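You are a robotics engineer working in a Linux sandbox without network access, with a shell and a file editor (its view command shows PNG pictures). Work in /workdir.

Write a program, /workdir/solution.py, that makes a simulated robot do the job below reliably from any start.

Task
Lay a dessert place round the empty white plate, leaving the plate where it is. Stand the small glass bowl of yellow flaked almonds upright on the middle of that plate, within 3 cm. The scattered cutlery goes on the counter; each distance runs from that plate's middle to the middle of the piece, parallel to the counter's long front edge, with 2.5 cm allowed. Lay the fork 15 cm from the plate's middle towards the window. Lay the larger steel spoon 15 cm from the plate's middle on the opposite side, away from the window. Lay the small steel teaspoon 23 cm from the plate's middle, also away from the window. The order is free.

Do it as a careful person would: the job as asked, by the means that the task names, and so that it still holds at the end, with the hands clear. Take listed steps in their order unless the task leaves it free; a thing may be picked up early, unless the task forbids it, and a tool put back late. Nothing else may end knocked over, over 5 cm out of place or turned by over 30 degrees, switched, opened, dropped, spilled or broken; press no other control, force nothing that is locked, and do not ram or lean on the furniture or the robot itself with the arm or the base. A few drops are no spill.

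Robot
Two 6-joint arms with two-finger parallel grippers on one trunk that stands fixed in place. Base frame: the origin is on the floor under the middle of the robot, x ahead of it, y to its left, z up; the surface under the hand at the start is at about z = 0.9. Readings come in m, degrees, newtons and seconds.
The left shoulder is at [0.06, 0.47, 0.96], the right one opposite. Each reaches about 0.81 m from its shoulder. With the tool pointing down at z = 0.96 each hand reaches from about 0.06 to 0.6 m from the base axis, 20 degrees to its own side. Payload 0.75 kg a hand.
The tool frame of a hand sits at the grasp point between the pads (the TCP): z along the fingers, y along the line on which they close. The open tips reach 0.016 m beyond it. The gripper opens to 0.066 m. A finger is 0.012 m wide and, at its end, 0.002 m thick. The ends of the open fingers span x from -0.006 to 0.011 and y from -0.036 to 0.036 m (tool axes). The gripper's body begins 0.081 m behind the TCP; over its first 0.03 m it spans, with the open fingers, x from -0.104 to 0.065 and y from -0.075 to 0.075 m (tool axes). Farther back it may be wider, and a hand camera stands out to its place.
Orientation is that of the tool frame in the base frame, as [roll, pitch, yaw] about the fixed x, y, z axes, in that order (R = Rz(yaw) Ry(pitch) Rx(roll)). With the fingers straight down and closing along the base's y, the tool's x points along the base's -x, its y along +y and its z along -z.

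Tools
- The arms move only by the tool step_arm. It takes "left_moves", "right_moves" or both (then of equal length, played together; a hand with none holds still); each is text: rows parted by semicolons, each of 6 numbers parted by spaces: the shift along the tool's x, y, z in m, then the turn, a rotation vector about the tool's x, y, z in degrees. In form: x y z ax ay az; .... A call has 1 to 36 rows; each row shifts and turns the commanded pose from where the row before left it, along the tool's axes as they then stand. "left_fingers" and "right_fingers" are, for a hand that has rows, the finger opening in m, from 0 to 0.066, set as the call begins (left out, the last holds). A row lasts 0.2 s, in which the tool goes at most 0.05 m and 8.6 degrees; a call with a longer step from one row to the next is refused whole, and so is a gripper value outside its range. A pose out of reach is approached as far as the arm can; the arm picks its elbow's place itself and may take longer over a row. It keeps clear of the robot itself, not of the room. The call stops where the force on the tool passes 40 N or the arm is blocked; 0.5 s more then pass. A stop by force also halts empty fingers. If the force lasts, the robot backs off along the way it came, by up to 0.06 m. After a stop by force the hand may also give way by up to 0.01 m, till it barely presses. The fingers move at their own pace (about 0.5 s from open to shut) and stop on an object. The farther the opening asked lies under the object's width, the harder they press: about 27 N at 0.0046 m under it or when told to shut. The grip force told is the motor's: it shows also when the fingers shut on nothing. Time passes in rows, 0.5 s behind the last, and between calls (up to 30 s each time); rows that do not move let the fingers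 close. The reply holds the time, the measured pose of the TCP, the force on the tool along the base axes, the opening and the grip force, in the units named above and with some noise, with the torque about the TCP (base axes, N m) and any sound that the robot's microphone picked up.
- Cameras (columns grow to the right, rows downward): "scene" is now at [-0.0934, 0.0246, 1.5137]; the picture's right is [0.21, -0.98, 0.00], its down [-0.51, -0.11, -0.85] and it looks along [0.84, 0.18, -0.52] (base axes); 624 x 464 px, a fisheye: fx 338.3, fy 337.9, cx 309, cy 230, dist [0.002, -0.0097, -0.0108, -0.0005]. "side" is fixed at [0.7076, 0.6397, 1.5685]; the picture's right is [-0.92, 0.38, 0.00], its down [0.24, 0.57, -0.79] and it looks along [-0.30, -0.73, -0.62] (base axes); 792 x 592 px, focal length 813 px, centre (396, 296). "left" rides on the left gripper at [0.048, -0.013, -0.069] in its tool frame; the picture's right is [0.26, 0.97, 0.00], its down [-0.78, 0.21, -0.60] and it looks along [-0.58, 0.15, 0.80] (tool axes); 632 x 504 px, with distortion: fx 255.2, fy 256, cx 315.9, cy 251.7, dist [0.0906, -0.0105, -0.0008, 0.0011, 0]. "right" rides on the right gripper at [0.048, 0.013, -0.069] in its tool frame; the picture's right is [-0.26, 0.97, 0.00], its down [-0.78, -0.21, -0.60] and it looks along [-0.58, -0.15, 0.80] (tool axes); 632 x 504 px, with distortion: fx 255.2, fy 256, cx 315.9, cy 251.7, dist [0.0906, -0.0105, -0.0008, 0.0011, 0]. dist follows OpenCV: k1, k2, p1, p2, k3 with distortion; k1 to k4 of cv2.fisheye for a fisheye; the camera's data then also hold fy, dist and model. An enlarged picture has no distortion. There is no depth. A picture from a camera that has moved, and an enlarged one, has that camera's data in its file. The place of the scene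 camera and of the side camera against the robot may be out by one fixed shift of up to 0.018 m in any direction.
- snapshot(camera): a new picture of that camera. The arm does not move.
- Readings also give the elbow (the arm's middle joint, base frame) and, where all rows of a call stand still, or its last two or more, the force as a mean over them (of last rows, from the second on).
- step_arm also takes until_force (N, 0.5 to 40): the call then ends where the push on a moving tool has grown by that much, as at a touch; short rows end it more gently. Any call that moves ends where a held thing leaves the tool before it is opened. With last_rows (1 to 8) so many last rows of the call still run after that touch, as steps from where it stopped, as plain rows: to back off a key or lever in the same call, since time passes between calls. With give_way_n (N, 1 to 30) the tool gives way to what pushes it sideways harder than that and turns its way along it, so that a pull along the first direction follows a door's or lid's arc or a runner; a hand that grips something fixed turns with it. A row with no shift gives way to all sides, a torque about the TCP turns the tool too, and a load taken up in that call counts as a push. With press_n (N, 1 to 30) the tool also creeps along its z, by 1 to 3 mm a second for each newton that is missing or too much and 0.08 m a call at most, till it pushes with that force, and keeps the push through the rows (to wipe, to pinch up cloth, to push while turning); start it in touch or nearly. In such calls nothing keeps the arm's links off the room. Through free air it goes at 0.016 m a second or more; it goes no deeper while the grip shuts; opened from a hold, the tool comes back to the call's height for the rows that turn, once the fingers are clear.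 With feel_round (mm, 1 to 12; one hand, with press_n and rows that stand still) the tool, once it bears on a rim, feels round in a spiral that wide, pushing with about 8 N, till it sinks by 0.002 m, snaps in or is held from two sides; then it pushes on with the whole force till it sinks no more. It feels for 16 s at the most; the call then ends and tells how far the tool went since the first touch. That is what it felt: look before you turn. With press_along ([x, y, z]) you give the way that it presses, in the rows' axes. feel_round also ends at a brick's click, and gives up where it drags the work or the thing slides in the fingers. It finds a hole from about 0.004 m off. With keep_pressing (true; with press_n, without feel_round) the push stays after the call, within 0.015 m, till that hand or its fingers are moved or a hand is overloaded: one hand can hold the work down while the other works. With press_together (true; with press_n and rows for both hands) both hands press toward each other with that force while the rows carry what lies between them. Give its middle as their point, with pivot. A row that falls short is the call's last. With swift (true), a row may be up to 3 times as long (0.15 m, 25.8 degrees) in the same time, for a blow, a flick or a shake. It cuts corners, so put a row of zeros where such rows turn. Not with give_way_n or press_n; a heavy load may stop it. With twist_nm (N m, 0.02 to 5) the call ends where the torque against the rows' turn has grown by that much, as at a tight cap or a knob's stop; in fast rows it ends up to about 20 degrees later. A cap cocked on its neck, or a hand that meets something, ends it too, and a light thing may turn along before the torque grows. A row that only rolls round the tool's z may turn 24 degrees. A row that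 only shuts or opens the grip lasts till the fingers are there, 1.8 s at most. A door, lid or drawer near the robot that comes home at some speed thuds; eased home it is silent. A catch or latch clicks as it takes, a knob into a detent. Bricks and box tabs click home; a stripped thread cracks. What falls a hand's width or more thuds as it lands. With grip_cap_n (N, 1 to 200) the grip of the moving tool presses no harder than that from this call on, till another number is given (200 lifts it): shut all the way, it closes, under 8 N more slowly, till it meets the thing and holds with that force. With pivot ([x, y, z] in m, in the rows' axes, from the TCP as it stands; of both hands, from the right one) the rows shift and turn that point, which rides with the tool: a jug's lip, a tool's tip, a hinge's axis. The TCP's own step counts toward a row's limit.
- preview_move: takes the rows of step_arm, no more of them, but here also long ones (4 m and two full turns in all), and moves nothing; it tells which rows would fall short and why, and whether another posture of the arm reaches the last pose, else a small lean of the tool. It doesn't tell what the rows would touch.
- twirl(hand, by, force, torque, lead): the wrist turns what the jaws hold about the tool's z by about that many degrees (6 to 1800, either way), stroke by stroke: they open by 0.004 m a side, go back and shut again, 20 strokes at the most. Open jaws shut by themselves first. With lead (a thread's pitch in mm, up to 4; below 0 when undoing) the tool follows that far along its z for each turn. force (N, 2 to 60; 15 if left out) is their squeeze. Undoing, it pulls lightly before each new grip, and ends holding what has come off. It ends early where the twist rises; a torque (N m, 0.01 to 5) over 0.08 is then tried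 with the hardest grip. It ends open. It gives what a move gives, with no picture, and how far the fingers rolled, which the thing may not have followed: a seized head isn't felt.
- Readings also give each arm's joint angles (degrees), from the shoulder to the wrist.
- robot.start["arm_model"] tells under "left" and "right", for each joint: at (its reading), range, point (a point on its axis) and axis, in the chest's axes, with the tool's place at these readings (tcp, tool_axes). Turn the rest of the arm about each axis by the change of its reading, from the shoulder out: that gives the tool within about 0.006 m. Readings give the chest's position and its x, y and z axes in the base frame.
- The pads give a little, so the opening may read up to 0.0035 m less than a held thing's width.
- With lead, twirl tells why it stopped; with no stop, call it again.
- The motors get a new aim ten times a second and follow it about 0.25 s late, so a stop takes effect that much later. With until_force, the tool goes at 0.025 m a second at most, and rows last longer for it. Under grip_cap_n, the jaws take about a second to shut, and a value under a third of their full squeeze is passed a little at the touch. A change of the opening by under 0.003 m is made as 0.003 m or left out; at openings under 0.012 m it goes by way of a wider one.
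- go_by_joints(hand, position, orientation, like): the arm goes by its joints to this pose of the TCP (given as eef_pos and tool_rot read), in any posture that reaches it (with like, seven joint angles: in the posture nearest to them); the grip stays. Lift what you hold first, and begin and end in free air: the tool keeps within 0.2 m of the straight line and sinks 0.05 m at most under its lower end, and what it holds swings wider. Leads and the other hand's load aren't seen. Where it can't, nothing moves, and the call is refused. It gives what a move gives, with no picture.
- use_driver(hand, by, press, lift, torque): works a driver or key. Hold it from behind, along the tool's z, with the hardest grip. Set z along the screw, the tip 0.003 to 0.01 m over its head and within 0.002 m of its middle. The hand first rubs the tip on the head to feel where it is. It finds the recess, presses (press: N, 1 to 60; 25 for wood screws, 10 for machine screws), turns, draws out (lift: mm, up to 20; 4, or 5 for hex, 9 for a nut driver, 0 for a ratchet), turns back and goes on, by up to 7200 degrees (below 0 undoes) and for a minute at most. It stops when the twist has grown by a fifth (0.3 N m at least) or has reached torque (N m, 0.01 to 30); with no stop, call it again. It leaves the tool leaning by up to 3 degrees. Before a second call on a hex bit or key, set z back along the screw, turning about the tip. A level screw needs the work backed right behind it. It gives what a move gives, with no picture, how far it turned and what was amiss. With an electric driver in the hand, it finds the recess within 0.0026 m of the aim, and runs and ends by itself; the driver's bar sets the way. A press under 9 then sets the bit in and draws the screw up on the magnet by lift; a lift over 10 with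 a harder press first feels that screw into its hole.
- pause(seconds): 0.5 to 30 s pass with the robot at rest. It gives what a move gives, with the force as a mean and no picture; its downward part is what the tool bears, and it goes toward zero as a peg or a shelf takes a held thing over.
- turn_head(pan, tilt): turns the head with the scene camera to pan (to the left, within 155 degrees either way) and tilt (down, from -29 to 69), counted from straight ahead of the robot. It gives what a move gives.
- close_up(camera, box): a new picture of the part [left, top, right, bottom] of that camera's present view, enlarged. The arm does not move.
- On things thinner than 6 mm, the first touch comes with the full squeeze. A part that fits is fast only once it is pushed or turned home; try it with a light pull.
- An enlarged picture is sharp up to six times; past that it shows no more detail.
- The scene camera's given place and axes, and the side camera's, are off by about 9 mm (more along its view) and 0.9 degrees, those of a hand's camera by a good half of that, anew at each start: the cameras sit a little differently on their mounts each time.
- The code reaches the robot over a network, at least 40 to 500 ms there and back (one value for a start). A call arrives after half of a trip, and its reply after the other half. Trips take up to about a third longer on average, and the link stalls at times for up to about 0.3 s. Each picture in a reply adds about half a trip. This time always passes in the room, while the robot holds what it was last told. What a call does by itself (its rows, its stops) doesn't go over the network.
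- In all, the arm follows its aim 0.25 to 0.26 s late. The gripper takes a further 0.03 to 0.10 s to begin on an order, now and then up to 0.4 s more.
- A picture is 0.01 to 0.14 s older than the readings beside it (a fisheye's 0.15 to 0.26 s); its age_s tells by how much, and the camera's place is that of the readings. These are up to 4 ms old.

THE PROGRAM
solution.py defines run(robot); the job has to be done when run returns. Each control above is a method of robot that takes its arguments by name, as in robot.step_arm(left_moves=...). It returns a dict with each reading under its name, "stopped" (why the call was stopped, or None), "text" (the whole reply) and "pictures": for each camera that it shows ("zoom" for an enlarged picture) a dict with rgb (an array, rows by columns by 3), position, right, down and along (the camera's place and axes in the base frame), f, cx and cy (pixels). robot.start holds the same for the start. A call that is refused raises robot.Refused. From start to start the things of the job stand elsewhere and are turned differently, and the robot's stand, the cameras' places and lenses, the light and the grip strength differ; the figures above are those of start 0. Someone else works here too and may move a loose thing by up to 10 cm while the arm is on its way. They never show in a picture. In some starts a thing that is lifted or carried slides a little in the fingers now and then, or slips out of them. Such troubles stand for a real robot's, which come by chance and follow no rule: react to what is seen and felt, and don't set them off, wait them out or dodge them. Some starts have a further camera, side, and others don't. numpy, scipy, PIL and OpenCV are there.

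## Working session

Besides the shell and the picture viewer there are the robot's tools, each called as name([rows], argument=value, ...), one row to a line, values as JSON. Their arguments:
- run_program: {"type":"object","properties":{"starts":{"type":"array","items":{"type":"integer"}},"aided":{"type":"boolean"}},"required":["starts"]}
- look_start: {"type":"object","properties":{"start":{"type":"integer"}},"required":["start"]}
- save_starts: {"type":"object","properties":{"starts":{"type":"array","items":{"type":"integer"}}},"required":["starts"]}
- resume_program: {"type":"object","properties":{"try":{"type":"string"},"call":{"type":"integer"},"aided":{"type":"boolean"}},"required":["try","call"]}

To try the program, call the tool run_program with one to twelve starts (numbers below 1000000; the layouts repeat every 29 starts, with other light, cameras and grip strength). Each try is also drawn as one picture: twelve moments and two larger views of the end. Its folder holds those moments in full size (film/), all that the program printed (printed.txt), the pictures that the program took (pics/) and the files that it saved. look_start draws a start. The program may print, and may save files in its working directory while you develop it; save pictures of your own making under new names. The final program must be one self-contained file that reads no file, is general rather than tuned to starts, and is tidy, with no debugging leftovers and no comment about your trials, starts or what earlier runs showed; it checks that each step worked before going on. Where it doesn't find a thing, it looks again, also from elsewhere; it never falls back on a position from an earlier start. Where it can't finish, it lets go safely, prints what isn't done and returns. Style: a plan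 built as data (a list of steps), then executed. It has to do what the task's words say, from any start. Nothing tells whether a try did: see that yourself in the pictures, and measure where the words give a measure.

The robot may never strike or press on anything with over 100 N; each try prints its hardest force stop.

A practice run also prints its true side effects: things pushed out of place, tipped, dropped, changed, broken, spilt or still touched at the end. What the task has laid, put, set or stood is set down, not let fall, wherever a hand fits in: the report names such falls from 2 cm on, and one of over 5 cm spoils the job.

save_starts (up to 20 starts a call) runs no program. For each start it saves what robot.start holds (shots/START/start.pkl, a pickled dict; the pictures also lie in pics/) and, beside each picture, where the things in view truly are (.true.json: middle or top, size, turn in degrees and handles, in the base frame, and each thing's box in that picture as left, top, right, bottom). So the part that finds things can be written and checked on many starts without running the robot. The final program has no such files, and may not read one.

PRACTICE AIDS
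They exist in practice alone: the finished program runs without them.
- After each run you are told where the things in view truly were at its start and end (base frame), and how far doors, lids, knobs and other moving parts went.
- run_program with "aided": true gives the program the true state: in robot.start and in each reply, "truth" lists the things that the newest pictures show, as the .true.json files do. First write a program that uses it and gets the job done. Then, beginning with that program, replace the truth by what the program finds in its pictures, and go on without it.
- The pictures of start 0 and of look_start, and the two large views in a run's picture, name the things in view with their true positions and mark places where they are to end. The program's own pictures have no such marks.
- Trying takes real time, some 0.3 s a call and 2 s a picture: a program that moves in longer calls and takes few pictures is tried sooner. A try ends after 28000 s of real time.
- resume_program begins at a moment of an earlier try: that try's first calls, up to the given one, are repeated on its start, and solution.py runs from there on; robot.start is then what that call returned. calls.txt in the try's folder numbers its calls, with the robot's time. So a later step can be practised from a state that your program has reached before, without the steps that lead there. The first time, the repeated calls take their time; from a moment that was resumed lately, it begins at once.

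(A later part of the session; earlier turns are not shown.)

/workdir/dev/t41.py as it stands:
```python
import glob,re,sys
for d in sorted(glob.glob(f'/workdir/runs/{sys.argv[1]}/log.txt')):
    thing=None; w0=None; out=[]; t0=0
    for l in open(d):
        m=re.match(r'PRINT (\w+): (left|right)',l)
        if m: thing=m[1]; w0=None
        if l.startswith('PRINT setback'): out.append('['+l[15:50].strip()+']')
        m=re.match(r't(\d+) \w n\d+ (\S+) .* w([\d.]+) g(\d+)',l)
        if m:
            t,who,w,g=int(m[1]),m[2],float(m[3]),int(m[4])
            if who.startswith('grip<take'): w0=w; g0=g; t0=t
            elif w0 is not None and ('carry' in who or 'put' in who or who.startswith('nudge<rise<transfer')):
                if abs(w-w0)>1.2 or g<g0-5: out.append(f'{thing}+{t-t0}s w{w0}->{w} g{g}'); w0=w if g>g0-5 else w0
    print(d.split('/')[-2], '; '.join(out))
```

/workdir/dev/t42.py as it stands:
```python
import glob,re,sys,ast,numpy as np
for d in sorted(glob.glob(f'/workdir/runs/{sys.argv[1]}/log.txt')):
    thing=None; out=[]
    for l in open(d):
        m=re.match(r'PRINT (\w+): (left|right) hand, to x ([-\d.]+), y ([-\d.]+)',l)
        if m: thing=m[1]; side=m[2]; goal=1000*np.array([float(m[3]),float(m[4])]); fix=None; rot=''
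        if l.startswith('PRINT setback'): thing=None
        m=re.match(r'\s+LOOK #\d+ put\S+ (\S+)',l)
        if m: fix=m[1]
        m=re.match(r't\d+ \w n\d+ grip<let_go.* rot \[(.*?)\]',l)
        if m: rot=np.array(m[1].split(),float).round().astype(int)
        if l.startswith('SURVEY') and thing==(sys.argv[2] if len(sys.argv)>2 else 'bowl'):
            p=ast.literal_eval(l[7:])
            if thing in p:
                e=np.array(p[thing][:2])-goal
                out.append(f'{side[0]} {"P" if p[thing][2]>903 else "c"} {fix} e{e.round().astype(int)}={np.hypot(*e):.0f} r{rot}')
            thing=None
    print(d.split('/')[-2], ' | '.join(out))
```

run_program(starts=[49,50,51,52,53,54,55,56,57,45])

```text
start 49: the program ran to its end; ended at 296 s after 250 calls; force stops 0; side effects: none; picture: runs/018_start49/film.png
truly, at the start (base frame, m): smoked glass bowl middle [0.689, -0.308, 0.926], turned -90.0 degrees; side plate middle [0.584, -0.058, 0.91], turned -90.0 degrees; fork middle [0.282, 0.157, 0.911], turned -75.0 degrees; kitchen counter top [0.685, -0.5, 0.9], turned -90.0 degrees; spoon middle [0.296, -0.162, 0.909], turned 70.0 degrees; teaspoon middle [0.539, -0.402, 0.907], turned -30.0 degrees; banana middle [0.65, 0.52, 0.919], turned 0.0 degrees; whisk middle [0.575, -0.83, 0.927], turned 86.0 degrees; food tub lid middle [0.77, 0.375, 0.97], turned -90.0 degrees; food tub middle [0.77, 0.375, 0.935], turned -90.0 degrees; window handle middle [0.524, 0.679, 1.447], turned to 0.0 degrees (shut 0.0, open 90.0); wooden spoon middle [0.517, -1.07, 0.908], turned 92.0 degrees
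truly, at the end (base frame, m): smoked glass bowl middle [0.598, -0.054, 0.933], turned -45.0 degrees; side plate middle [0.584, -0.058, 0.91], turned -90.0 degrees; fork middle [0.586, 0.093, 0.911], turned 0.0 degrees; kitchen counter top [0.685, -0.5, 0.9], turned -90.0 degrees; spoon middle [0.586, -0.208, 0.909], turned 1.0 degrees; teaspoon middle [0.586, -0.289, 0.907], turned 1.0 degrees; top counter drawer middle [0.482, -0.5, 0.771], slid to 0.0 (shut 0.0, open 0.475); window handle middle [0.524, 0.679, 1.447], turned to 0.0 degrees (shut 0.0, open 90.0)
truly, parts that move: window handle turns from 0 (shut) to 90 (open) degrees: 0 at the start, 0 to 0 on the way, 0 at the end; top counter drawer slides from 0 (shut) to 475 (open) mm: 0 at the start, 0 to 0 on the way, 0 at the end; baking cupboard door turns from 0 (shut) to 108 (open) degrees: 0 at the start, 0 to 0 on the way, 0 at the end
bowl: right hand, to x 0.584, y -0.059
fork: left hand, to x 0.585, y 0.091
spoon: right hand, to x 0.584, y -0.209
teaspoon: right hand, to x 0.583, y -0.289
done: the place is laid

start 50: the program ran to its end; ended at 315 s after 248 calls; force stops 0; side effects: none; picture: runs/018_start50/film.png
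truly, at the start (base frame, m): smoked glass bowl middle [0.689, -0.208, 0.926], turned -90.0 degrees; side plate middle [0.541, 0.053, 0.91], turned -90.0 degrees; fork middle [0.283, 0.134, 0.911], turned -75.0 degrees; kitchen counter top [0.685, -0.4, 0.9], turned -90.0 degrees; spoon middle [0.341, -0.17, 0.909], turned 70.0 degrees; teaspoon middle [0.481, -0.34, 0.907], turned -30.0 degrees; top counter drawer middle [0.482, -0.4, 0.771], slid to 0.0 (shut 0.0, open 0.475); saffron box lid middle [0.697, -0.299, 0.93], turned -92.0 degrees; saffron box middle [0.696, -0.298, 0.925], turned -92.0 degrees; fluted glass bowl middle [0.659, -0.443, 0.928], turned -90.0 degrees; grape middle [0.729, -0.262, 0.927], turned -90.0 degrees; grape middle [0.735, -0.284, 0.933], turned -90.0 degrees; grape middle [0.725, -0.315, 0.914], turned -90.0 degrees; grape middle [0.731, -0.281, 0.914], turned -90.0 degrees; apple middle [0.73, -0.352, 0.944], turned -90.0 degrees; grape middle [0.746, -0.251, 0.929], turned -90.0 degrees
truly, at the end (base frame, m): smoked glass bowl middle [0.553, 0.057, 0.933], turned -41.0 degrees; side plate middle [0.541, 0.053, 0.91], turned -90.0 degrees; fork middle [0.542, 0.203, 0.911], turned 0.0 degrees; kitchen counter top [0.685, -0.4, 0.9], turned -90.0 degrees; spoon middle [0.543, -0.095, 0.909], turned 1.0 degrees; teaspoon middle [0.541, -0.176, 0.907], turned 1.0 degrees; top counter drawer middle [0.482, -0.4, 0.771], slid to 0.0 (shut 0.0, open 0.475); fluted glass bowl middle [0.659, -0.443, 0.928], turned -90.0 degrees
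truly, parts that move: top counter drawer slides from 0 (shut) to 475 (open) mm: 0 at the start, 0 to 0 on the way, 0 at the end; baking cupboard door turns from 0 (shut) to 108 (open) degrees: 0 at the start, 0 to 0 on the way, 0 at the end; second counter drawer slides from 0 (shut) to 475 (open) mm: 0 at the start, 0 to 0 on the way, 0 at the end
fork: left hand, to x 0.544, y 0.202
spoon: right hand, to x 0.542, y -0.098
teaspoon: right hand, to x 0.542, y -0.178
bowl: right hand, to x 0.543, y 0.052
done: the place is laid

start 51: the program ran to its end; ended at 304 s after 251 calls; force stops 0; side effects: none; picture: runs/018_start51/film.png
truly, at the start (base frame, m): smoked glass bowl middle [0.689, -0.209, 0.926], turned -90.0 degrees; side plate middle [0.532, -0.041, 0.91], turned -90.0 degrees; fork middle [0.275, 0.066, 0.911], turned -75.0 degrees; kitchen counter top [0.685, -0.4, 0.9], turned -90.0 degrees; spoon middle [0.307, -0.195, 0.909], turned 70.0 degrees; teaspoon middle [0.477, -0.387, 0.907], turned -30.0 degrees; fluted glass bowl middle [0.659, -0.444, 0.928], turned -90.0 degrees; top counter drawer middle [0.482, -0.4, 0.771], slid to 0.0 (shut 0.0, open 0.475); saffron box lid middle [0.697, -0.299, 0.93], turned -92.0 degrees; saffron box middle [0.696, -0.298, 0.925], turned -92.0 degrees; apple middle [0.73, -0.353, 0.944], turned -90.0 degrees; grape middle [0.725, -0.315, 0.914], turned -90.0 degrees; grape middle [0.735, -0.284, 0.933], turned -90.0 degrees; grape middle [0.728, -0.262, 0.927], turned -90.0 degrees; grape middle [0.731, -0.281, 0.914], turned -90.0 degrees; grape middle [0.759, -0.302, 0.958], turned -90.0 degrees
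truly, at the end (base frame, m): smoked glass bowl middle [0.533, -0.036, 0.933], turned -41.0 degrees; side plate middle [0.532, -0.041, 0.91], turned -90.0 degrees; fork middle [0.534, 0.109, 0.911], turned 0.0 degrees; kitchen counter top [0.685, -0.4, 0.9], turned -90.0 degrees; spoon middle [0.533, -0.192, 0.909], turned -1.0 degrees; teaspoon middle [0.533, -0.271, 0.907], turned 1.0 degrees
truly, parts that move: top counter drawer slides from 0 (shut) to 475 (open) mm: 0 at the start, 0 to 0 on the way, 0 at the end; baking cupboard door turns from 0 (shut) to 108 (open) degrees: 0 at the start, 0 to 0 on the way, 0 at the end; second counter drawer slides from 0 (shut) to 475 (open) mm: 0 at the start, 0 to 0 on the way, 0 at the end
bowl: right hand, to x 0.531, y -0.040
fork: left hand, to x 0.531, y 0.110
spoon: right hand, to x 0.532, y -0.190
teaspoon: right hand, to x 0.532, y -0.270
done: the place is laid

start 52: the program ran to its end; ended at 367 s after 309 calls; force stops 0; side effects: none; picture: runs/018_start52/film.png
truly, at the start (base frame, m): smoked glass bowl middle [0.689, -0.258, 0.926], turned -90.0 degrees; side plate middle [0.535, 0.08, 0.91], turned -90.0 degrees; fork middle [0.271, 0.171, 0.911], turned -75.0 degrees; kitchen counter top [0.685, -0.45, 0.9], turned -90.0 degrees; spoon middle [0.29, -0.136, 0.909], turned 70.0 degrees; teaspoon middle [0.315, -0.328, 0.907], turned -30.0 degrees
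truly, at the end (base frame, m): smoked glass bowl middle [0.542, 0.083, 0.933], turned -120.0 degrees; side plate middle [0.535, 0.08, 0.91], turned -90.0 degrees; fork middle [0.536, 0.229, 0.911], turned 0.0 degrees; kitchen counter top [0.685, -0.45, 0.9], turned -90.0 degrees; spoon middle [0.537, -0.067, 0.909], turned 0.0 degrees; teaspoon middle [0.533, -0.146, 0.907], turned 1.0 degrees; top counter drawer middle [0.482, -0.45, 0.771], slid to 0.0 (shut 0.0, open 0.475); fluted glass bowl middle [0.659, -0.493, 0.928], turned -90.0 degrees
truly, parts that move: top counter drawer slides from 0 (shut) to 475 (open) mm: 0 at the start, 0 to 0 on the way, 0 at the end; baking cupboard door turns from 0 (shut) to 108 (open) degrees: 0 at the start, 0 to 0 on the way, 0 at the end; second counter drawer slides from 0 (shut) to 475 (open) mm: 0 at the start, 0 to 0 on the way, 0 at the end
fork: left hand, to x 0.538, y 0.233
bowl: right hand, to x 0.340, y 0.070
bowl: left hand, to x 0.538, y 0.083
spoon: right hand, to x 0.539, y -0.067
teaspoon: right hand, to x 0.539, y -0.147
done: the place is laid

start 53: the program ran to its end; ended at 354 s after 277 calls; force stops 0; side effects: none; picture: runs/018_start53/film.png
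truly, at the start (base frame, m): smoked glass bowl middle [0.689, -0.309, 0.926], turned -90.0 degrees; side plate middle [0.568, -0.06, 0.91], turned -90.0 degrees; fork middle [0.336, 0.095, 0.911], turned -75.0 degrees; kitchen counter top [0.685, -0.5, 0.9], turned -90.0 degrees; spoon middle [0.287, -0.173, 0.909], turned 70.0 degrees; teaspoon middle [0.355, -0.452, 0.907], turned -30.0 degrees
truly, at the end (base frame, m): smoked glass bowl middle [0.579, -0.054, 0.933], turned -79.0 degrees; side plate middle [0.568, -0.06, 0.91], turned -90.0 degrees; fork middle [0.572, 0.089, 0.911], turned 0.0 degrees; kitchen counter top [0.685, -0.5, 0.9], turned -90.0 degrees; spoon middle [0.568, -0.208, 0.909], turned 0.0 degrees; teaspoon middle [0.569, -0.288, 0.907], turned 2.0 degrees; top counter drawer middle [0.482, -0.5, 0.771], slid to 0.0 (shut 0.0, open 0.475); window handle middle [0.524, 0.678, 1.447], turned to 0.0 degrees (shut 0.0, open 90.0)
truly, parts that move: window handle turns from 0 (shut) to 90 (open) degrees: 0 at the start, 0 to 0 on the way, 0 at the end; top counter drawer slides from 0 (shut) to 475 (open) mm: 0 at the start, 0 to 0 on the way, 0 at the end; baking cupboard door turns from 0 (shut) to 108 (open) degrees: 0 at the start, 0 to 0 on the way, 0 at the end; second counter drawer slides from 0 (shut) to 475 (open) mm: 0 at the start, 0 to 0 on the way, 0 at the end
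bowl: right hand, to x 0.569, y -0.061
fork: left hand, to x 0.570, y 0.089
spoon: right hand, to x 0.568, y -0.211
teaspoon: right hand, to x 0.568, y -0.291
setback: the right arm stopped: stopped in row 2 (right hand): the held thing left the tool; the commanded pose is now the measured one
teaspoon: right hand, to x 0.568, y -0.291
done: the place is laid

start 54: the program ran to its end; ended at 373 s after 313 calls; force stops 0; side effects: none; picture: runs/018_start54/film.png
truly, at the start (base frame, m): smoked glass bowl middle [0.689, -0.308, 0.926], turned -90.0 degrees; side plate middle [0.579, 0.079, 0.91], turned -90.0 degrees; fork middle [0.313, 0.159, 0.911], turned -75.0 degrees; kitchen counter top [0.685, -0.5, 0.9], turned -90.0 degrees; spoon middle [0.338, -0.165, 0.909], turned 70.0 degrees; teaspoon middle [0.459, -0.344, 0.907], turned -30.0 degrees; whisk middle [0.575, -0.83, 0.927], turned 86.0 degrees; wooden spoon middle [0.517, -1.07, 0.908], turned 92.0 degrees; fluted glass bowl middle [0.7, -0.675, 0.928], turned -83.0 degrees
truly, at the end (base frame, m): smoked glass bowl middle [0.59, 0.083, 0.933], turned -50.0 degrees; side plate middle [0.579, 0.079, 0.91], turned -90.0 degrees; fork middle [0.582, 0.227, 0.911], turned 1.0 degrees; kitchen counter top [0.685, -0.5, 0.9], turned -90.0 degrees; spoon middle [0.586, -0.068, 0.909], turned 2.0 degrees; teaspoon middle [0.579, -0.148, 0.907], turned 0.0 degrees; window handle middle [0.524, 0.679, 1.447], turned to 0.0 degrees (shut 0.0, open 90.0); top counter drawer middle [0.482, -0.5, 0.771], slid to 0.0 (shut 0.0, open 0.475); banana middle [0.65, 0.52, 0.919], turned 0.0 degrees
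truly, parts that move: window handle turns from 0 (shut) to 90 (open) degrees: 0 at the start, 0 to 0 on the way, 0 at the end; top counter drawer slides from 0 (shut) to 475 (open) mm: 0 at the start, 0 to 0 on the way, 0 at the end; baking cupboard door turns from 0 (shut) to 108 (open) degrees: 0 at the start, 0 to 0 on the way, 0 at the end
bowl: right hand, to x 0.410, y -0.000
bowl: left hand, to x 0.584, y 0.077
fork: left hand, to x 0.585, y 0.227
spoon: right hand, to x 0.584, y -0.073
teaspoon: right hand, to x 0.583, y -0.153
done: the place is laid

start 55: the program ran to its end; ended at 292 s after 247 calls; force stops 0; side effects: none; picture: runs/018_start55/film.png
truly, at the start (base frame, m): smoked glass bowl middle [0.689, -0.308, 0.926], turned -90.0 degrees; side plate middle [0.552, -0.075, 0.91], turned -90.0 degrees; fork middle [0.344, 0.027, 0.911], turned -75.0 degrees; kitchen counter top [0.685, -0.5, 0.9], turned -90.0 degrees; spoon middle [0.362, -0.276, 0.909], turned 70.0 degrees; teaspoon middle [0.503, -0.39, 0.907], turned -30.0 degrees; banana middle [0.65, 0.52, 0.919], turned 0.0 degrees; top counter drawer middle [0.482, -0.5, 0.771], slid to 0.0 (shut 0.0, open 0.475); saffron box lid middle [0.697, -0.399, 0.93], turned -92.0 degrees; fluted glass bowl middle [0.659, -0.543, 0.928], turned -90.0 degrees; saffron box middle [0.696, -0.398, 0.925], turned -92.0 degrees; food tub lid middle [0.77, 0.375, 0.97], turned -90.0 degrees; food tub middle [0.77, 0.375, 0.935], turned -90.0 degrees; window handle middle [0.524, 0.679, 1.447], turned to 0.0 degrees (shut 0.0, open 90.0); grape middle [0.729, -0.362, 0.927], turned -90.0 degrees; apple middle [0.73, -0.452, 0.944], turned -90.0 degrees
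truly, at the end (base frame, m): smoked glass bowl middle [0.552, -0.067, 0.933], turned -47.0 degrees; side plate middle [0.552, -0.075, 0.91], turned -90.0 degrees; fork middle [0.552, 0.075, 0.911], turned 1.0 degrees; kitchen counter top [0.685, -0.5, 0.9], turned -90.0 degrees; spoon middle [0.553, -0.225, 0.909], turned -2.0 degrees; teaspoon middle [0.554, -0.304, 0.907], turned 0.0 degrees; window handle middle [0.524, 0.679, 1.447], turned to 0.0 degrees (shut 0.0, open 90.0); top counter drawer middle [0.482, -0.5, 0.771], slid to 0.0 (shut 0.0, open 0.475)
truly, parts that move: top counter drawer slides from 0 (shut) to 475 (open) mm: 0 at the start, 0 to 0 on the way, 0 at the end; window handle turns from 0 (shut) to 90 (open) degrees: 0 at the start, 0 to 0 on the way, 0 at the end; baking cupboard door turns from 0 (shut) to 108 (open) degrees: 0 at the start, 0 to 0 on the way, 0 at the end; second counter drawer slides from 0 (shut) to 475 (open) mm: 0 at the start, 0 to 0 on the way, 0 at the end
bowl: right hand, to x 0.555, y -0.072
fork: left hand, to x 0.554, y 0.078
spoon: right hand, to x 0.556, y -0.222
teaspoon: right hand, to x 0.557, y -0.302
done: the place is laid

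start 56: the program ran to its end; ended at 386 s after 302 calls; force stops 0; side effects: none; picture: runs/018_start56/film.png
truly, at the start (base frame, m): smoked glass bowl middle [0.689, -0.208, 0.926], turned -90.0 degrees; side plate middle [0.534, 0.059, 0.91], turned -90.0 degrees; fork middle [0.285, 0.171, 0.911], turned -75.0 degrees; kitchen counter top [0.685, -0.4, 0.9], turned -90.0 degrees; spoon middle [0.343, -0.233, 0.909], turned 70.0 degrees; teaspoon middle [0.541, -0.244, 0.907], turned -30.0 degrees; whisk middle [0.575, -0.73, 0.927], turned 86.0 degrees; wooden spoon middle [0.517, -0.97, 0.908], turned 92.0 degrees
truly, at the end (base frame, m): smoked glass bowl middle [0.539, 0.06, 0.933], turned 9.0 degrees; side plate middle [0.534, 0.059, 0.91], turned -90.0 degrees; fork middle [0.535, 0.209, 0.911], turned -1.0 degrees; kitchen counter top [0.685, -0.4, 0.9], turned -90.0 degrees; spoon middle [0.54, -0.088, 0.909], turned 1.0 degrees; teaspoon middle [0.536, -0.17, 0.907], turned 1.0 degrees; fluted glass bowl middle [0.659, -0.443, 0.928], turned -90.0 degrees; top counter drawer middle [0.482, -0.4, 0.771], slid to 0.0 (shut 0.0, open 0.475)
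truly, parts that move: top counter drawer slides from 0 (shut) to 475 (open) mm: 0 at the start, 0 to 0 on the way, 0 at the end; baking cupboard door turns from 0 (shut) to 108 (open) degrees: 0 at the start, 0 to 0 on the way, 0 at the end; second counter drawer slides from 0 (shut) to 475 (open) mm: 0 at the start, 0 to 0 on the way, 0 at the end
bowl: right hand, to x 0.375, y -0.035
bowl: left hand, to x 0.539, y 0.058
fork: left hand, to x 0.540, y 0.208
teaspoon: right hand, to x 0.538, y -0.172
spoon: right hand, to x 0.539, y -0.092
done: the place is laid

start 57: the program ran to its end; ended at 403 s after 322 calls; force stops 0; side effects: none; picture: runs/018_start57/film.png
truly, at the start (base frame, m): smoked glass bowl middle [0.689, -0.258, 0.926], turned -90.0 degrees; side plate middle [0.56, 0.107, 0.91], turned -90.0 degrees; fork middle [0.34, 0.21, 0.911], turned -75.0 degrees; kitchen counter top [0.685, -0.45, 0.9], turned -90.0 degrees; spoon middle [0.41, -0.119, 0.909], turned 70.0 degrees; teaspoon middle [0.355, -0.346, 0.907], turned -30.0 degrees; whisk middle [0.575, -0.78, 0.927], turned 86.0 degrees; wooden spoon middle [0.517, -1.02, 0.908], turned 92.0 degrees; fluted glass bowl middle [0.7, -0.625, 0.928], turned -83.0 degrees
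truly, at the end (base frame, m): smoked glass bowl middle [0.563, 0.109, 0.933], turned 71.0 degrees; side plate middle [0.56, 0.107, 0.91], turned -90.0 degrees; fork middle [0.56, 0.258, 0.911], turned 0.0 degrees; kitchen counter top [0.685, -0.45, 0.9], turned -90.0 degrees; spoon middle [0.567, -0.039, 0.909], turned 1.0 degrees; teaspoon middle [0.565, -0.123, 0.907], turned -1.0 degrees; top counter drawer middle [0.482, -0.45, 0.771], slid to 0.0 (shut 0.0, open 0.475); fluted glass bowl middle [0.659, -0.493, 0.928], turned -90.0 degrees
truly, parts that move: top counter drawer slides from 0 (shut) to 475 (open) mm: 0 at the start, 0 to 0 on the way, 0 at the end; baking cupboard door turns from 0 (shut) to 108 (open) degrees: 0 at the start, 0 to 0 on the way, 0 at the end; second counter drawer slides from 0 (shut) to 475 (open) mm: 0 at the start, 0 to 0 on the way, 0 at the end
bowl: right hand, to x 0.340, y -0.000
bowl: left hand, to x 0.564, y 0.108
fork: left hand, to x 0.565, y 0.258
spoon: right hand, to x 0.564, y -0.042
teaspoon: right hand, to x 0.563, y -0.122
done: the place is laid

start 45: the program ran to its end; ended at 602 s after 433 calls; force stops 0; side effects: none; picture: runs/018_start45/film.png
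truly, at the start (base frame, m): smoked glass bowl middle [0.689, -0.208, 0.926], turned -90.0 degrees; side plate middle [0.522, 0.096, 0.91], turned -90.0 degrees; fork middle [0.353, 0.285, 0.911], turned -75.0 degrees; kitchen counter top [0.685, -0.4, 0.9], turned -90.0 degrees; spoon middle [0.427, -0.125, 0.909], turned 70.0 degrees; teaspoon middle [0.324, -0.311, 0.907], turned -30.0 degrees; top counter drawer middle [0.482, -0.4, 0.771], slid to 0.0 (shut 0.0, open 0.475); saffron box lid middle [0.697, -0.299, 0.93], turned -92.0 degrees; saffron box middle [0.696, -0.298, 0.925], turned -92.0 degrees
truly, at the end (base frame, m): smoked glass bowl middle [0.526, 0.095, 0.933], turned 27.0 degrees; side plate middle [0.522, 0.096, 0.91], turned -90.0 degrees; fork middle [0.521, 0.246, 0.911], turned 0.0 degrees; kitchen counter top [0.685, -0.4, 0.9], turned -90.0 degrees; spoon middle [0.522, -0.052, 0.909], turned -1.0 degrees; teaspoon middle [0.523, -0.135, 0.907], turned 0.0 degrees; top counter drawer middle [0.482, -0.4, 0.771], slid to 0.0 (shut 0.0, open 0.475); fluted glass bowl middle [0.659, -0.443, 0.928], turned -90.0 degrees
truly, parts that move: top counter drawer slides from 0 (shut) to 475 (open) mm: 0 at the start, 0 to 0 on the way, 0 at the end; baking cupboard door turns from 0 (shut) to 108 (open) degrees: 0 at the start, 0 to 0 on the way, 0 at the end; second counter drawer slides from 0 (shut) to 475 (open) mm: 0 at the start, 0 to 0 on the way, 0 at the end
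bowl: right hand, to x 0.340, y -0.000
bowl: left hand, to x 0.523, y 0.096
fork: left hand, to x 0.523, y 0.246
setback: the left arm stopped: stopped in row 1 (left hand): the held thing left the tool; the commanded pose is now the measured one
fork: left hand, to x 0.522, y 0.245
setback: the left arm stopped: stopped in row 2 (left hand): the held thing left the tool; the commanded pose is now the measured one
fork: left hand, to x 0.522, y 0.245
setback: the left arm stopped: stopped in row 1 (left hand): the held thing left the tool; the commanded pose is now the measured one
fork: left hand, to x 0.522, y 0.245
spoon: right hand, to x 0.523, y -0.055
teaspoon: right hand, to x 0.523, y -0.135
setback: the right arm stopped: stopped in row 2 (right hand): the held thing left the tool; the commanded pose is now the measured one
teaspoon: right hand, to x 0.523, y -0.135
done: the place is laid
```

```bash
cd /workdir; python3 dev/t41.py '018*'; python3 dev/t42.py '018*'; grep -v "^   MOUNT" runs/018_start45/log.txt | grep -E "PRINT|SURVEY|TAKEN|grip<|carry|rise<transfer|release" | cut -c1-210 | awk '/PRINT fork/{p=1} p' | head -70
```

```text
018_start45 fork+2s w6.9->8.2 g0; fork+3s w6.9->0.0 g24; [the left arm stopped: stopped in ro]; fork+12s w6.9->0.0 g25; [the left arm stopped: stopped in ro]; fork+6s w6.9->8.3 g0; fork+7s w6.9->0.0 g26; [the left arm stopped: stopped in ro]; teaspoon+3s w5.5->0.0 g26; [the right arm stopped: stopped in r]
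018_start49 
018_start50 
018_start51 
018_start52 
018_start53 teaspoon+4s w5.6->0.0 g25; [the right arm stopped: stopped in r]
018_start54 
018_start55 
018_start56 
018_start57 
018_start45 r c FAILED e[-1  7]=7 r | l P n26 e[ 1 -1]=1 r
018_start49 r P FAILED e[12  4]=13 r
018_start50 r P n32 e[11  5]=12 r
018_start51 r P FAILED e[-1  6]=6 r
018_start52 r c FAILED e[2 5]=5 r | l P FAILED e[4 3]=5 r
018_start53 r P FAILED e[9 7]=11 r
018_start54 r c n26 e[3 9]=9 r | l P FAILED e[8 5]=9 r
018_start55 r P FAILED e[-1  9]=9 r
018_start56 r c n26 e[4 7]=8 r | l P FAILED e[3 1]=3 r
018_start57 r c n24 e[-3  6]=7 r | l P FAILED e[0 2]=2 r
PRINT fork: left hand, to x 0.523, y 0.246
t206 l n6 grip<take<transfer<execute aim [350.3 293.7 913.8] lag [ 0.4 -2.7  2.5] rotlag [-0.9 -0.5 -0.2] true [348.5 294.5 918.5] rot [  0.1   0.1 -73.9] w6.9 g33 F[-4.3  1.2  0.3] 
   TAKEN fork error [ 0.4 -0.2 -2.5] dz 2.5 rot [ 0.   0.1 -0.1] w6.9
t208 l n3 nudge<rise<transfer<execute aim [350.3 293.7 939.8] lag [ -2.9  -0.6 -11.3] rotlag [ 0.2  1.4 -0.1] true [345.2 296.6 930.7] rot [ -0.3   2.5 -73.8] w8.2 g0 F[ 1.2 -0.1 -8.5] 
t209 l n2 nudge<rise<transfer<execute aim [347.8 292.7 930.9] lag [0. 0. 0.] rotlag [0. 0. 0.] true [345.6 296.2 933.1] rot [ -0.3   2.4 -73.8] w0.0 g24 F[ 2.3 -2.2  2.4] stopped in row 1 (left hand): the held 
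t210 l n3 release<let_go<transfer<execute aim [347.8 292.7 930.9] lag [ 0.   0.  -0.2] rotlag [0. 0. 0.] true [345.6 296.2 932.9] rot [ -0.3   2.4 -73.8] w34.1 g0 F[ 1.5 -2.3  2.7] 
PRINT setback: the left arm stopped: stopped in row 1 (left hand): the held thing left the tool; the commanded pose is now the measured one
SURVEY {'plate': [522.0, 95.0, 900.0, 0], 'bowl': [524.0, 95.0, 907.0, 0], 'fork': [347.0, 287.0, 900.0, -74], 'spoon': [427.0, -125.0, 900.0, 70], 'teaspoon': [325.0, -314.0, 900.0, -30]}
PRINT fork: left hand, to x 0.522, y 0.245
t253 l n6 grip<take<transfer<execute aim [344.5 294.5 911.7] lag [ 0.4 -0.7  3.3] rotlag [-0.4 -0.1 -0.3] true [343.2 297.3 918.1] rot [  6.2   9.  -73.3] w6.9 g33 F[-6.3  3.2  5.3] 
   TAKEN fork error [ 0.8 -1.8 -2.1] dz 2.2 rot [0.4 0.2 0.1] w6.9
t255 l n3 nudge<rise<transfer<execute aim [344.5 294.5 937.7] lag [ -2.1   1.8 -10.4] rotlag [1.  1.4 0. ] true [340.7 299.8 930.4] rot [  6.2  11.3 -73.1] w6.9 g33 F[  0.4  -0.7 -10.7] 
t256 l n2 nudge<rise<transfer<execute aim [344.5 294.5 951.4] lag [ -1.9   2.  -10.8] rotlag [ 1.   1.3 -0.1] true [340.9 300.  943.7] rot [  6.3  11.2 -73.2] w6.9 g33 F[ -0.2   0.3 -10.7] 
t257 l n2 follow<carry<transfer<execute aim [346.5 292.4 951.4] lag [-1.4  1.5 -7.8] rotlag [ 0.7  1.  -0.6] true [343.4 297.4 946.7] rot [  6.3  10.4 -70.9] w6.9 g33 F[-3.5  1.6 -7. ] 
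t258 l n2 follow<carry<transfer<execute aim [351.3 287.3 948.4] lag [-1.5  0.9  0.6] rotlag [ 0.  -0.3 -0.6] true [348.1 291.7 952.1] rot [  6.1   8.7 -62.9] w6.9 g33 F[-12.1   7.2  -3.6] 
t259 l n2 follow<carry<transfer<execute aim [358.9 279.8 940.2] lag [-0.6  1.2  0. ] rotlag [ 0.1 -0.2 -0.5] true [356.6 284.5 943.3] rot [  4.8   9.5 -52.1] w6.9 g33 F[-12.1   8.7  -4. ] 
t261 l n2 follow<carry<transfer<execute aim [366.9 270.1 940.7] lag [-0.9  0.8  0.2] rotlag [ 0.  -0.3 -0.7] true [364.3 274.4 944. ] rot [  3.7   8.7 -39.9] w6.9 g34 F[-12.4   7.4  -3.2] 
t262 l n2 follow<carry<transfer<execute aim [376.2 260.8 940.7] lag [-2.3  1.5  0.5] rotlag [ 0.2 -0.4 -0.8] true [372.2 265.8 944.3] rot [  2.7   8.7 -26.9] w6.9 g33 F[-13.    8.2  -3.9] 
t263 l n2 follow<carry<transfer<execute aim [386.  251.2 940.4] lag [-0.2  1.2  1.2] rotlag [ 0.1 -0.2 -0.5] true [384.1 255.9 944.7] rot [  1.2   9.1 -14.8] w6.9 g33 F[-13.7   8.4  -4.1] 
t265 l n2 follow<carry<transfer<execute aim [390.1 245.  940.8] lag [0. 0. 0.] rotlag [0. 0. 0.] true [388.4 248.5 943.9] rot [ 0.8  9.3 -5.6] w0.0 g25 F[-2.8  1.9 -1. ] stopped in row 2 (left hand): the held t
t267 l n3 release<let_go<transfer<execute aim [390.1 245.  940.8] lag [0.1 0.  0. ] rotlag [0. 0. 0.] true [388.5 248.5 943.9] rot [ 0.8  9.3 -5.6] w34.1 g0 F[-0.9  1.3  0.2] 
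PRINT setback: the left arm stopped: stopped in row 2 (left hand): the held thing left the tool; the commanded pose is now the measured one
SURVEY {'plate': [522.0, 95.0, 900.0, 0], 'bowl': [524.0, 95.0, 907.0, 0], 'fork': [392.0, 249.0, 900.0, -7], 'spoon': [427.0, -124.0, 900.0, 71], 'teaspoon': [325.0, -314.0, 900.0, -30]}
PRINT fork: left hand, to x 0.522, y 0.245
t310 l n6 grip<take<transfer<execute aim [380.6 248.6 910.5] lag [ 1.1 -1.2  5.4] rotlag [-1.  -0.7  0.1] true [381.  250.7 918.1] rot [-0.3 -0.  -7.3] w6.9 g33 F[-6.4  2.5  3.8] 
   TAKEN fork error [ 1.  -0.4 -2.1] dz 2.1 rot [ 0.3 -0.1 -0. ] w6.9
t311 l n3 nudge<rise<transfer<execute aim [380.6 248.6 936.5] lag [ -2.2   2.3 -11.1] rotlag [0.6 1.2 0.1] true [377.7 254.2 927.6] rot [ 1.1  2.1 -7.3] w6.9 g33 F[-1.3  2.1 -9. ] 
t313 l n2 nudge<rise<transfer<execute aim [380.6 248.6 953. ] lag [ -2.    1.7 -12.4] rotlag [0.7 1.3 0.1] true [377.9 253.6 942.8] rot [ 1.2  2.2 -7.3] w6.9 g33 F[ 0.3 -1.3 -9.6] 
t314 l n2 follow<carry<transfer<execute aim [390.5 248.  953.1] lag [-2.3  0.6 -1.4] rotlag [ 0.2  0.1 -0.2] true [387.5 251.9 953.9] rot [ 0.8  0.8 -7. ] w6.9 g33 F[-9.2  5.3 -6.5] 
t315 l n2 follow<carry<transfer<execute aim [415.5 247.5 942.4] lag [-1.6  1.2  2.6] rotlag [-0.2 -0.1 -0.1] true [413.2 252.  947.2] rot [ 0.6  1.3 -5.3] w6.9 g33 F[-13.5   7.4  -4.3] 
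t316 l n2 follow<carry<transfer<execute aim [446.9 244.9 938.6] lag [-2.2  1.3  2.3] rotlag [-0.4 -0.2 -0.2] true [444.  249.5 943.1] rot [ 0.6  1.  -3.6] w8.3 g0 F[-15.9   9.2  -3.6] 
t317 l n2 follow<carry<transfer<execute aim [449.4 245.1 940.5] lag [0. 0. 0.] rotlag [0. 0. 0.] true [448.7 248.4 942.7] rot [ 0.8  0.7 -3.3] w0.0 g26 F[-3.8  2.4 -2.3] stopped in row 1 (left hand): the held t
t319 l n3 release<let_go<transfer<execute aim [449.4 245.1 940.5] lag [0.  0.  0.1] rotlag [0. 0. 0.] true [448.7 248.4 942.8] rot [ 0.8  0.7 -3.3] w34.1 g0 F[-3.9  3.3 -1.8] 
PRINT setback: the left arm stopped: stopped in row 1 (left hand): the held thing left the tool; the commanded pose is now the measured one
SURVEY {'plate': [522.0, 95.0, 900.0, 0], 'bowl': [524.0, 95.0, 907.0, 0], 'fork': [449.0, 249.0, 900.0, -4], 'spoon': [427.0, -124.0, 900.0, 71], 'teaspoon': [325.0, -314.0, 900.0, -30]}
PRINT fork: left hand, to x 0.522, y 0.245
t361 l n6 grip<take<transfer<execute aim [437.5 248.2 911. ] lag [ 0.1 -2.8  7.4] rotlag [-0.8 -0.9 -0.2] true [436.8 248.9 919.2] rot [ -0.8 -10.   -4.3] w6.8 g34 F[ 0.6 -1.3  5.9] 
   TAKEN fork error [ 0.  -1.3 -1.9] dz 1.9 rot [ 0.4 -0.   0.2] w6.8
t362 l n3 nudge<rise<transfer<execute aim [437.5 248.2 937. ] lag [ -3.5   1.1 -10.4] rotlag [ 0.8  1.1 -0.2] true [433.2 252.8 927.4] rot [ 0.7 -7.9 -4.4] w6.8 g33 F[-2.4  1.5 -8.7] 
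t364 l n2 nudge<rise<transfer<execute aim [437.5 248.2 954.8] lag [ -2.    0.5 -13.7] rotlag [ 1.   1.5 -0.1] true [434.7 252.2 941.9] rot [ 0.9 -7.5 -4.3] w6.8 g33 F[ 0.4 -0.2 -9.8] 
t365 l n2 follow<carry<transfer<execute aim [452.6 246.8 955.4] lag [-2.4 -0.9  2.8] rotlag [-0.3 -0.3 -0.1] true [449.4 249.4 959. ] rot [-0.3 -9.9 -3.3] w6.8 g33 F[-14.1   8.4  -4. ] 
t366 l n2 follow<carry<transfer<execute aim [484.  245.3 940.3] lag [-3.9 -2.1  1.8] rotlag [-0.2 -0.3 -0.2] true [479.3 246.7 942.9] rot [ 0.5 -9.  -1.7] w6.8 g33 F[-15.7   9.4  -3.7] 
t367 l n2 follow<carry<transfer<execute aim [511.2 244.2 942.4] lag [-4.6 -1.4  2.3] rotlag [-0.1 -0.3 -0.2] true [505.8 246.3 945.5] rot [ 0.2 -9.9 -0. ] w6.8 g33 F[-16.8   8.9  -4. ] 
t368 l n1 follow<carry<transfer<execute aim [516.1 243.2 942.1] lag [-4.  -0.7  1.5] rotlag [ 0.1 -0.2 -0.2] true [511.3 246.  944.4] rot [  0.3 -10.    0.3] w6.8 g32 F[-17.5   8.4  -5.1] 
t382 l n3 release<let_go<transfer<execute aim [511.3 243.  914.1] lag [-1.  -1.5  4.8] rotlag [-0.4 -0.6  0. ] true [509.9 244.5 919.8] rot [-0.2 -9.9  0.8] w33.8 g0 F[0.6 0.6 2.9] 
SURVEY {'plate': [522.0, 95.0, 900.0, 0], 'bowl': [524.0, 95.0, 907.0, 0], 'fork': [522.0, 245.0, 900.0, 0], 'spoon': [427.0, -125.0, 900.0, 70], 'teaspoon': [325.0, -314.0, 900.0, -30]}
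PRINT spoon: right hand, to x 0.523, y -0.055
t426 r n6 grip<take<transfer<execute aim [ 424.5 -136.3  915.4] lag [ 1.  -0.4  5.9] rotlag [ 0.4 -0.4 -0.2] true [ 423.8 -138.9  920.9] rot [ 15.4 -21.9  69.5] w6.8 g33 F[-7.7 -6.6  1.1] 
   TAKEN spoon error [ 0.4 -0.8 -2.8] dz 2.4 rot [ 0.1 -0.1 -0. ] w6.8
t427 r n3 nudge<rise<transfer<execute aim [ 424.5 -136.3  941.4] lag [ -1.2  -2.  -13.5] rotlag [-0.9  1.4 -0.1] true [ 421.6 -140.5  927.5] rot [ 15.4 -19.6  69.4] w6.8 g33 F[-1.6 -1.8 -7.8] 
t428 r n2 nudge<rise<transfer<execute aim [ 424.5 -136.3  960.8] lag [ -1.2  -1.7 -16.5] rotlag [-1.1  1.7 -0.1] true [ 421.6 -140.2  943.9] rot [ 15.3 -19.2  69.4] w6.8 g33 F[ 0.3 -0.1 -9.4] 
t429 r n2 follow<carry<transfer<execute aim [ 428.3 -132.7  960.9] lag [ -2.9  -3.7 -13.3] rotlag [-0.7  1.6  0.3] true [ 423.7 -138.6  947.2] rot [ 14.9 -19.3  66.8] w6.8 g33 F[-1.6 -3.7 -6.2] 
t430 r n2 follow<carry<transfer<execute aim [ 439.9 -121.1  958.1] lag [-2.  -3.8  0.2] rotlag [0.  0.2 0.4] true [ 436.2 -127.1  957.9] rot [ 12.8 -20.5  58.6] w6.8 g34 F[-12.7 -10.7  -2.8] 
t432 r n2 follow<carry<transfer<execute aim [ 453.1 -107.6  945. ] lag [-0.5 -2.6 -0.1] rotlag [0.1 0.1 0.2] true [ 450.9 -112.4  944.5] rot [ 11.  -19.1  46.9] w6.8 g33 F[-13.5 -11.7  -3.7] 
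t433 r n2 follow<carry<transfer<execute aim [467.8 -93.3 945.9] lag [-1.1 -2.7  1.3] rotlag [0.3 0.2 0.1] true [465.  -98.2 946.8] rot [  9.2 -19.8  34.1] w6.8 g33 F[-13.9 -13.1  -3.7] 
t434 r n2 follow<carry<transfer<execute aim [484.5 -77.8 945. ] lag [-2.3 -2.9  0.4] rotlag [0.3 0.4 0.2] true [480.5 -82.9 945. ] rot [  7.8 -21.1  21.2] w6.8 g33 F[-13.6 -14.8  -3.4] 
t435 r n2 follow<carry<transfer<execute aim [499.8 -64.  946.3] lag [-2.  -1.6  0.3] rotlag [0.  0.3 0.1] true [496.1 -67.8 946.2] rot [  6.8 -23.1   9.7] w6.8 g33 F[-15.9 -15.7  -3.5] 
t436 r n2 follow<carry<transfer<execute aim [509.4 -55.8 946.8] lag [-1.4 -1.   1.7] rotlag [-0.   0.2  0.3] true [506.3 -59.  948.1] rot [  6.9 -24.7   2. ] w6.8 g33 F[-15.9 -18.3  -4.3] 
t437 r n2 follow<carry<transfer<execute aim [512.6 -52.9 945.6] lag [-0.6 -1.9  0.5] rotlag [-0.   0.4 -0. ] true [510.3 -57.  945.7] rot [  6.9 -24.8  -1.7] w6.8 g32 F[-17.2 -19.4  -4.6] 
t454 r n3 release<let_go<transfer<execute aim [508.8 -56.8 911.6] lag [ 0.9  6.1 10.4] rotlag [ 1.1 -0.9  0.4] true [509.6 -50.4 923.4] rot [  8.  -26.2  -2.2] w33.4 g0 F[ 9.2 12.5  4.6] 
SURVEY {'plate': [522.0, 95.0, 900.0, 0], 'bowl': [524.0, 95.0, 907.0, 0], 'fork': [521.0, 245.0, 900.0, 0], 'spoon': [523.0, -50.0, 901.0, -1, 17], 'teaspoon': [325.0, -314.0, 900.0, -30]}
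PRINT teaspoon: right hand, to x 0.523, y -0.135
t501 r n6 grip<take<transfer<execute aim [ 314.2 -311.2  914.6] lag [1.3 2.5 2.5] rotlag [ 0.6 -0.4  0.2] true [ 318.4 -310.7  919.4] rot [ -3.1 -10.  -29.4] w5.5 g33 F[4.2 1.6 9.5] 
   TAKEN teaspoon error [-0.6 -0.7 -2. ] dz 2.0 rot [ 0.3 -0.3 -0.5] w5.5
t503 r n3 nudge<rise<transfer<execute aim [ 314.2 -311.2  940.6] lag [-2.5 -0.9 -9.5] rotlag [-0.4  0.9  0. ] true [ 314.6 -314.1  933.4] rot [ -4.4  -9.  -29.5] w5.5 g33 F[-0.1  1.4 -9.4] 
t504 r n2 nudge<rise<transfer<execute aim [ 312.2 -312.7  944.1] lag [0. 0. 0.] rotlag [0. 0. 0.] true [ 315.1 -314.7  946.4] rot [ -4.4  -9.1 -29.6] w0.0 g26 F[-3.4 -1.5 -0.9] stopped in row 2 (right hand): th
t506 r n3 release<let_go<transfer<execute aim [ 312.2 -312.7  944.1] lag [0.1 0.  0.1] rotlag [0. 0. 0.] true [ 315.2 -314.7  946.5] rot [ -4.4  -9.1 -29.6] w34.1 g0 F[-2.  -1.4 -1.3] 
PRINT setback: the right arm stopped: stopped in row 2 (right hand): the held thing left the tool; the commanded pose is now the measured one
SURVEY {'plate': [522.0, 95.0, 900.0, 0], 'bowl': [524.0, 95.0, 907.0, 0], 'fork': [522.0, 245.0, 900.0, 0], 'spoon': [523.0, -51.0, 901.0, 0, 17], 'teaspoon': [314.0, -315.0, 900.0, -30]}
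PRINT teaspoon: right hand, to x 0.523, y -0.135
```

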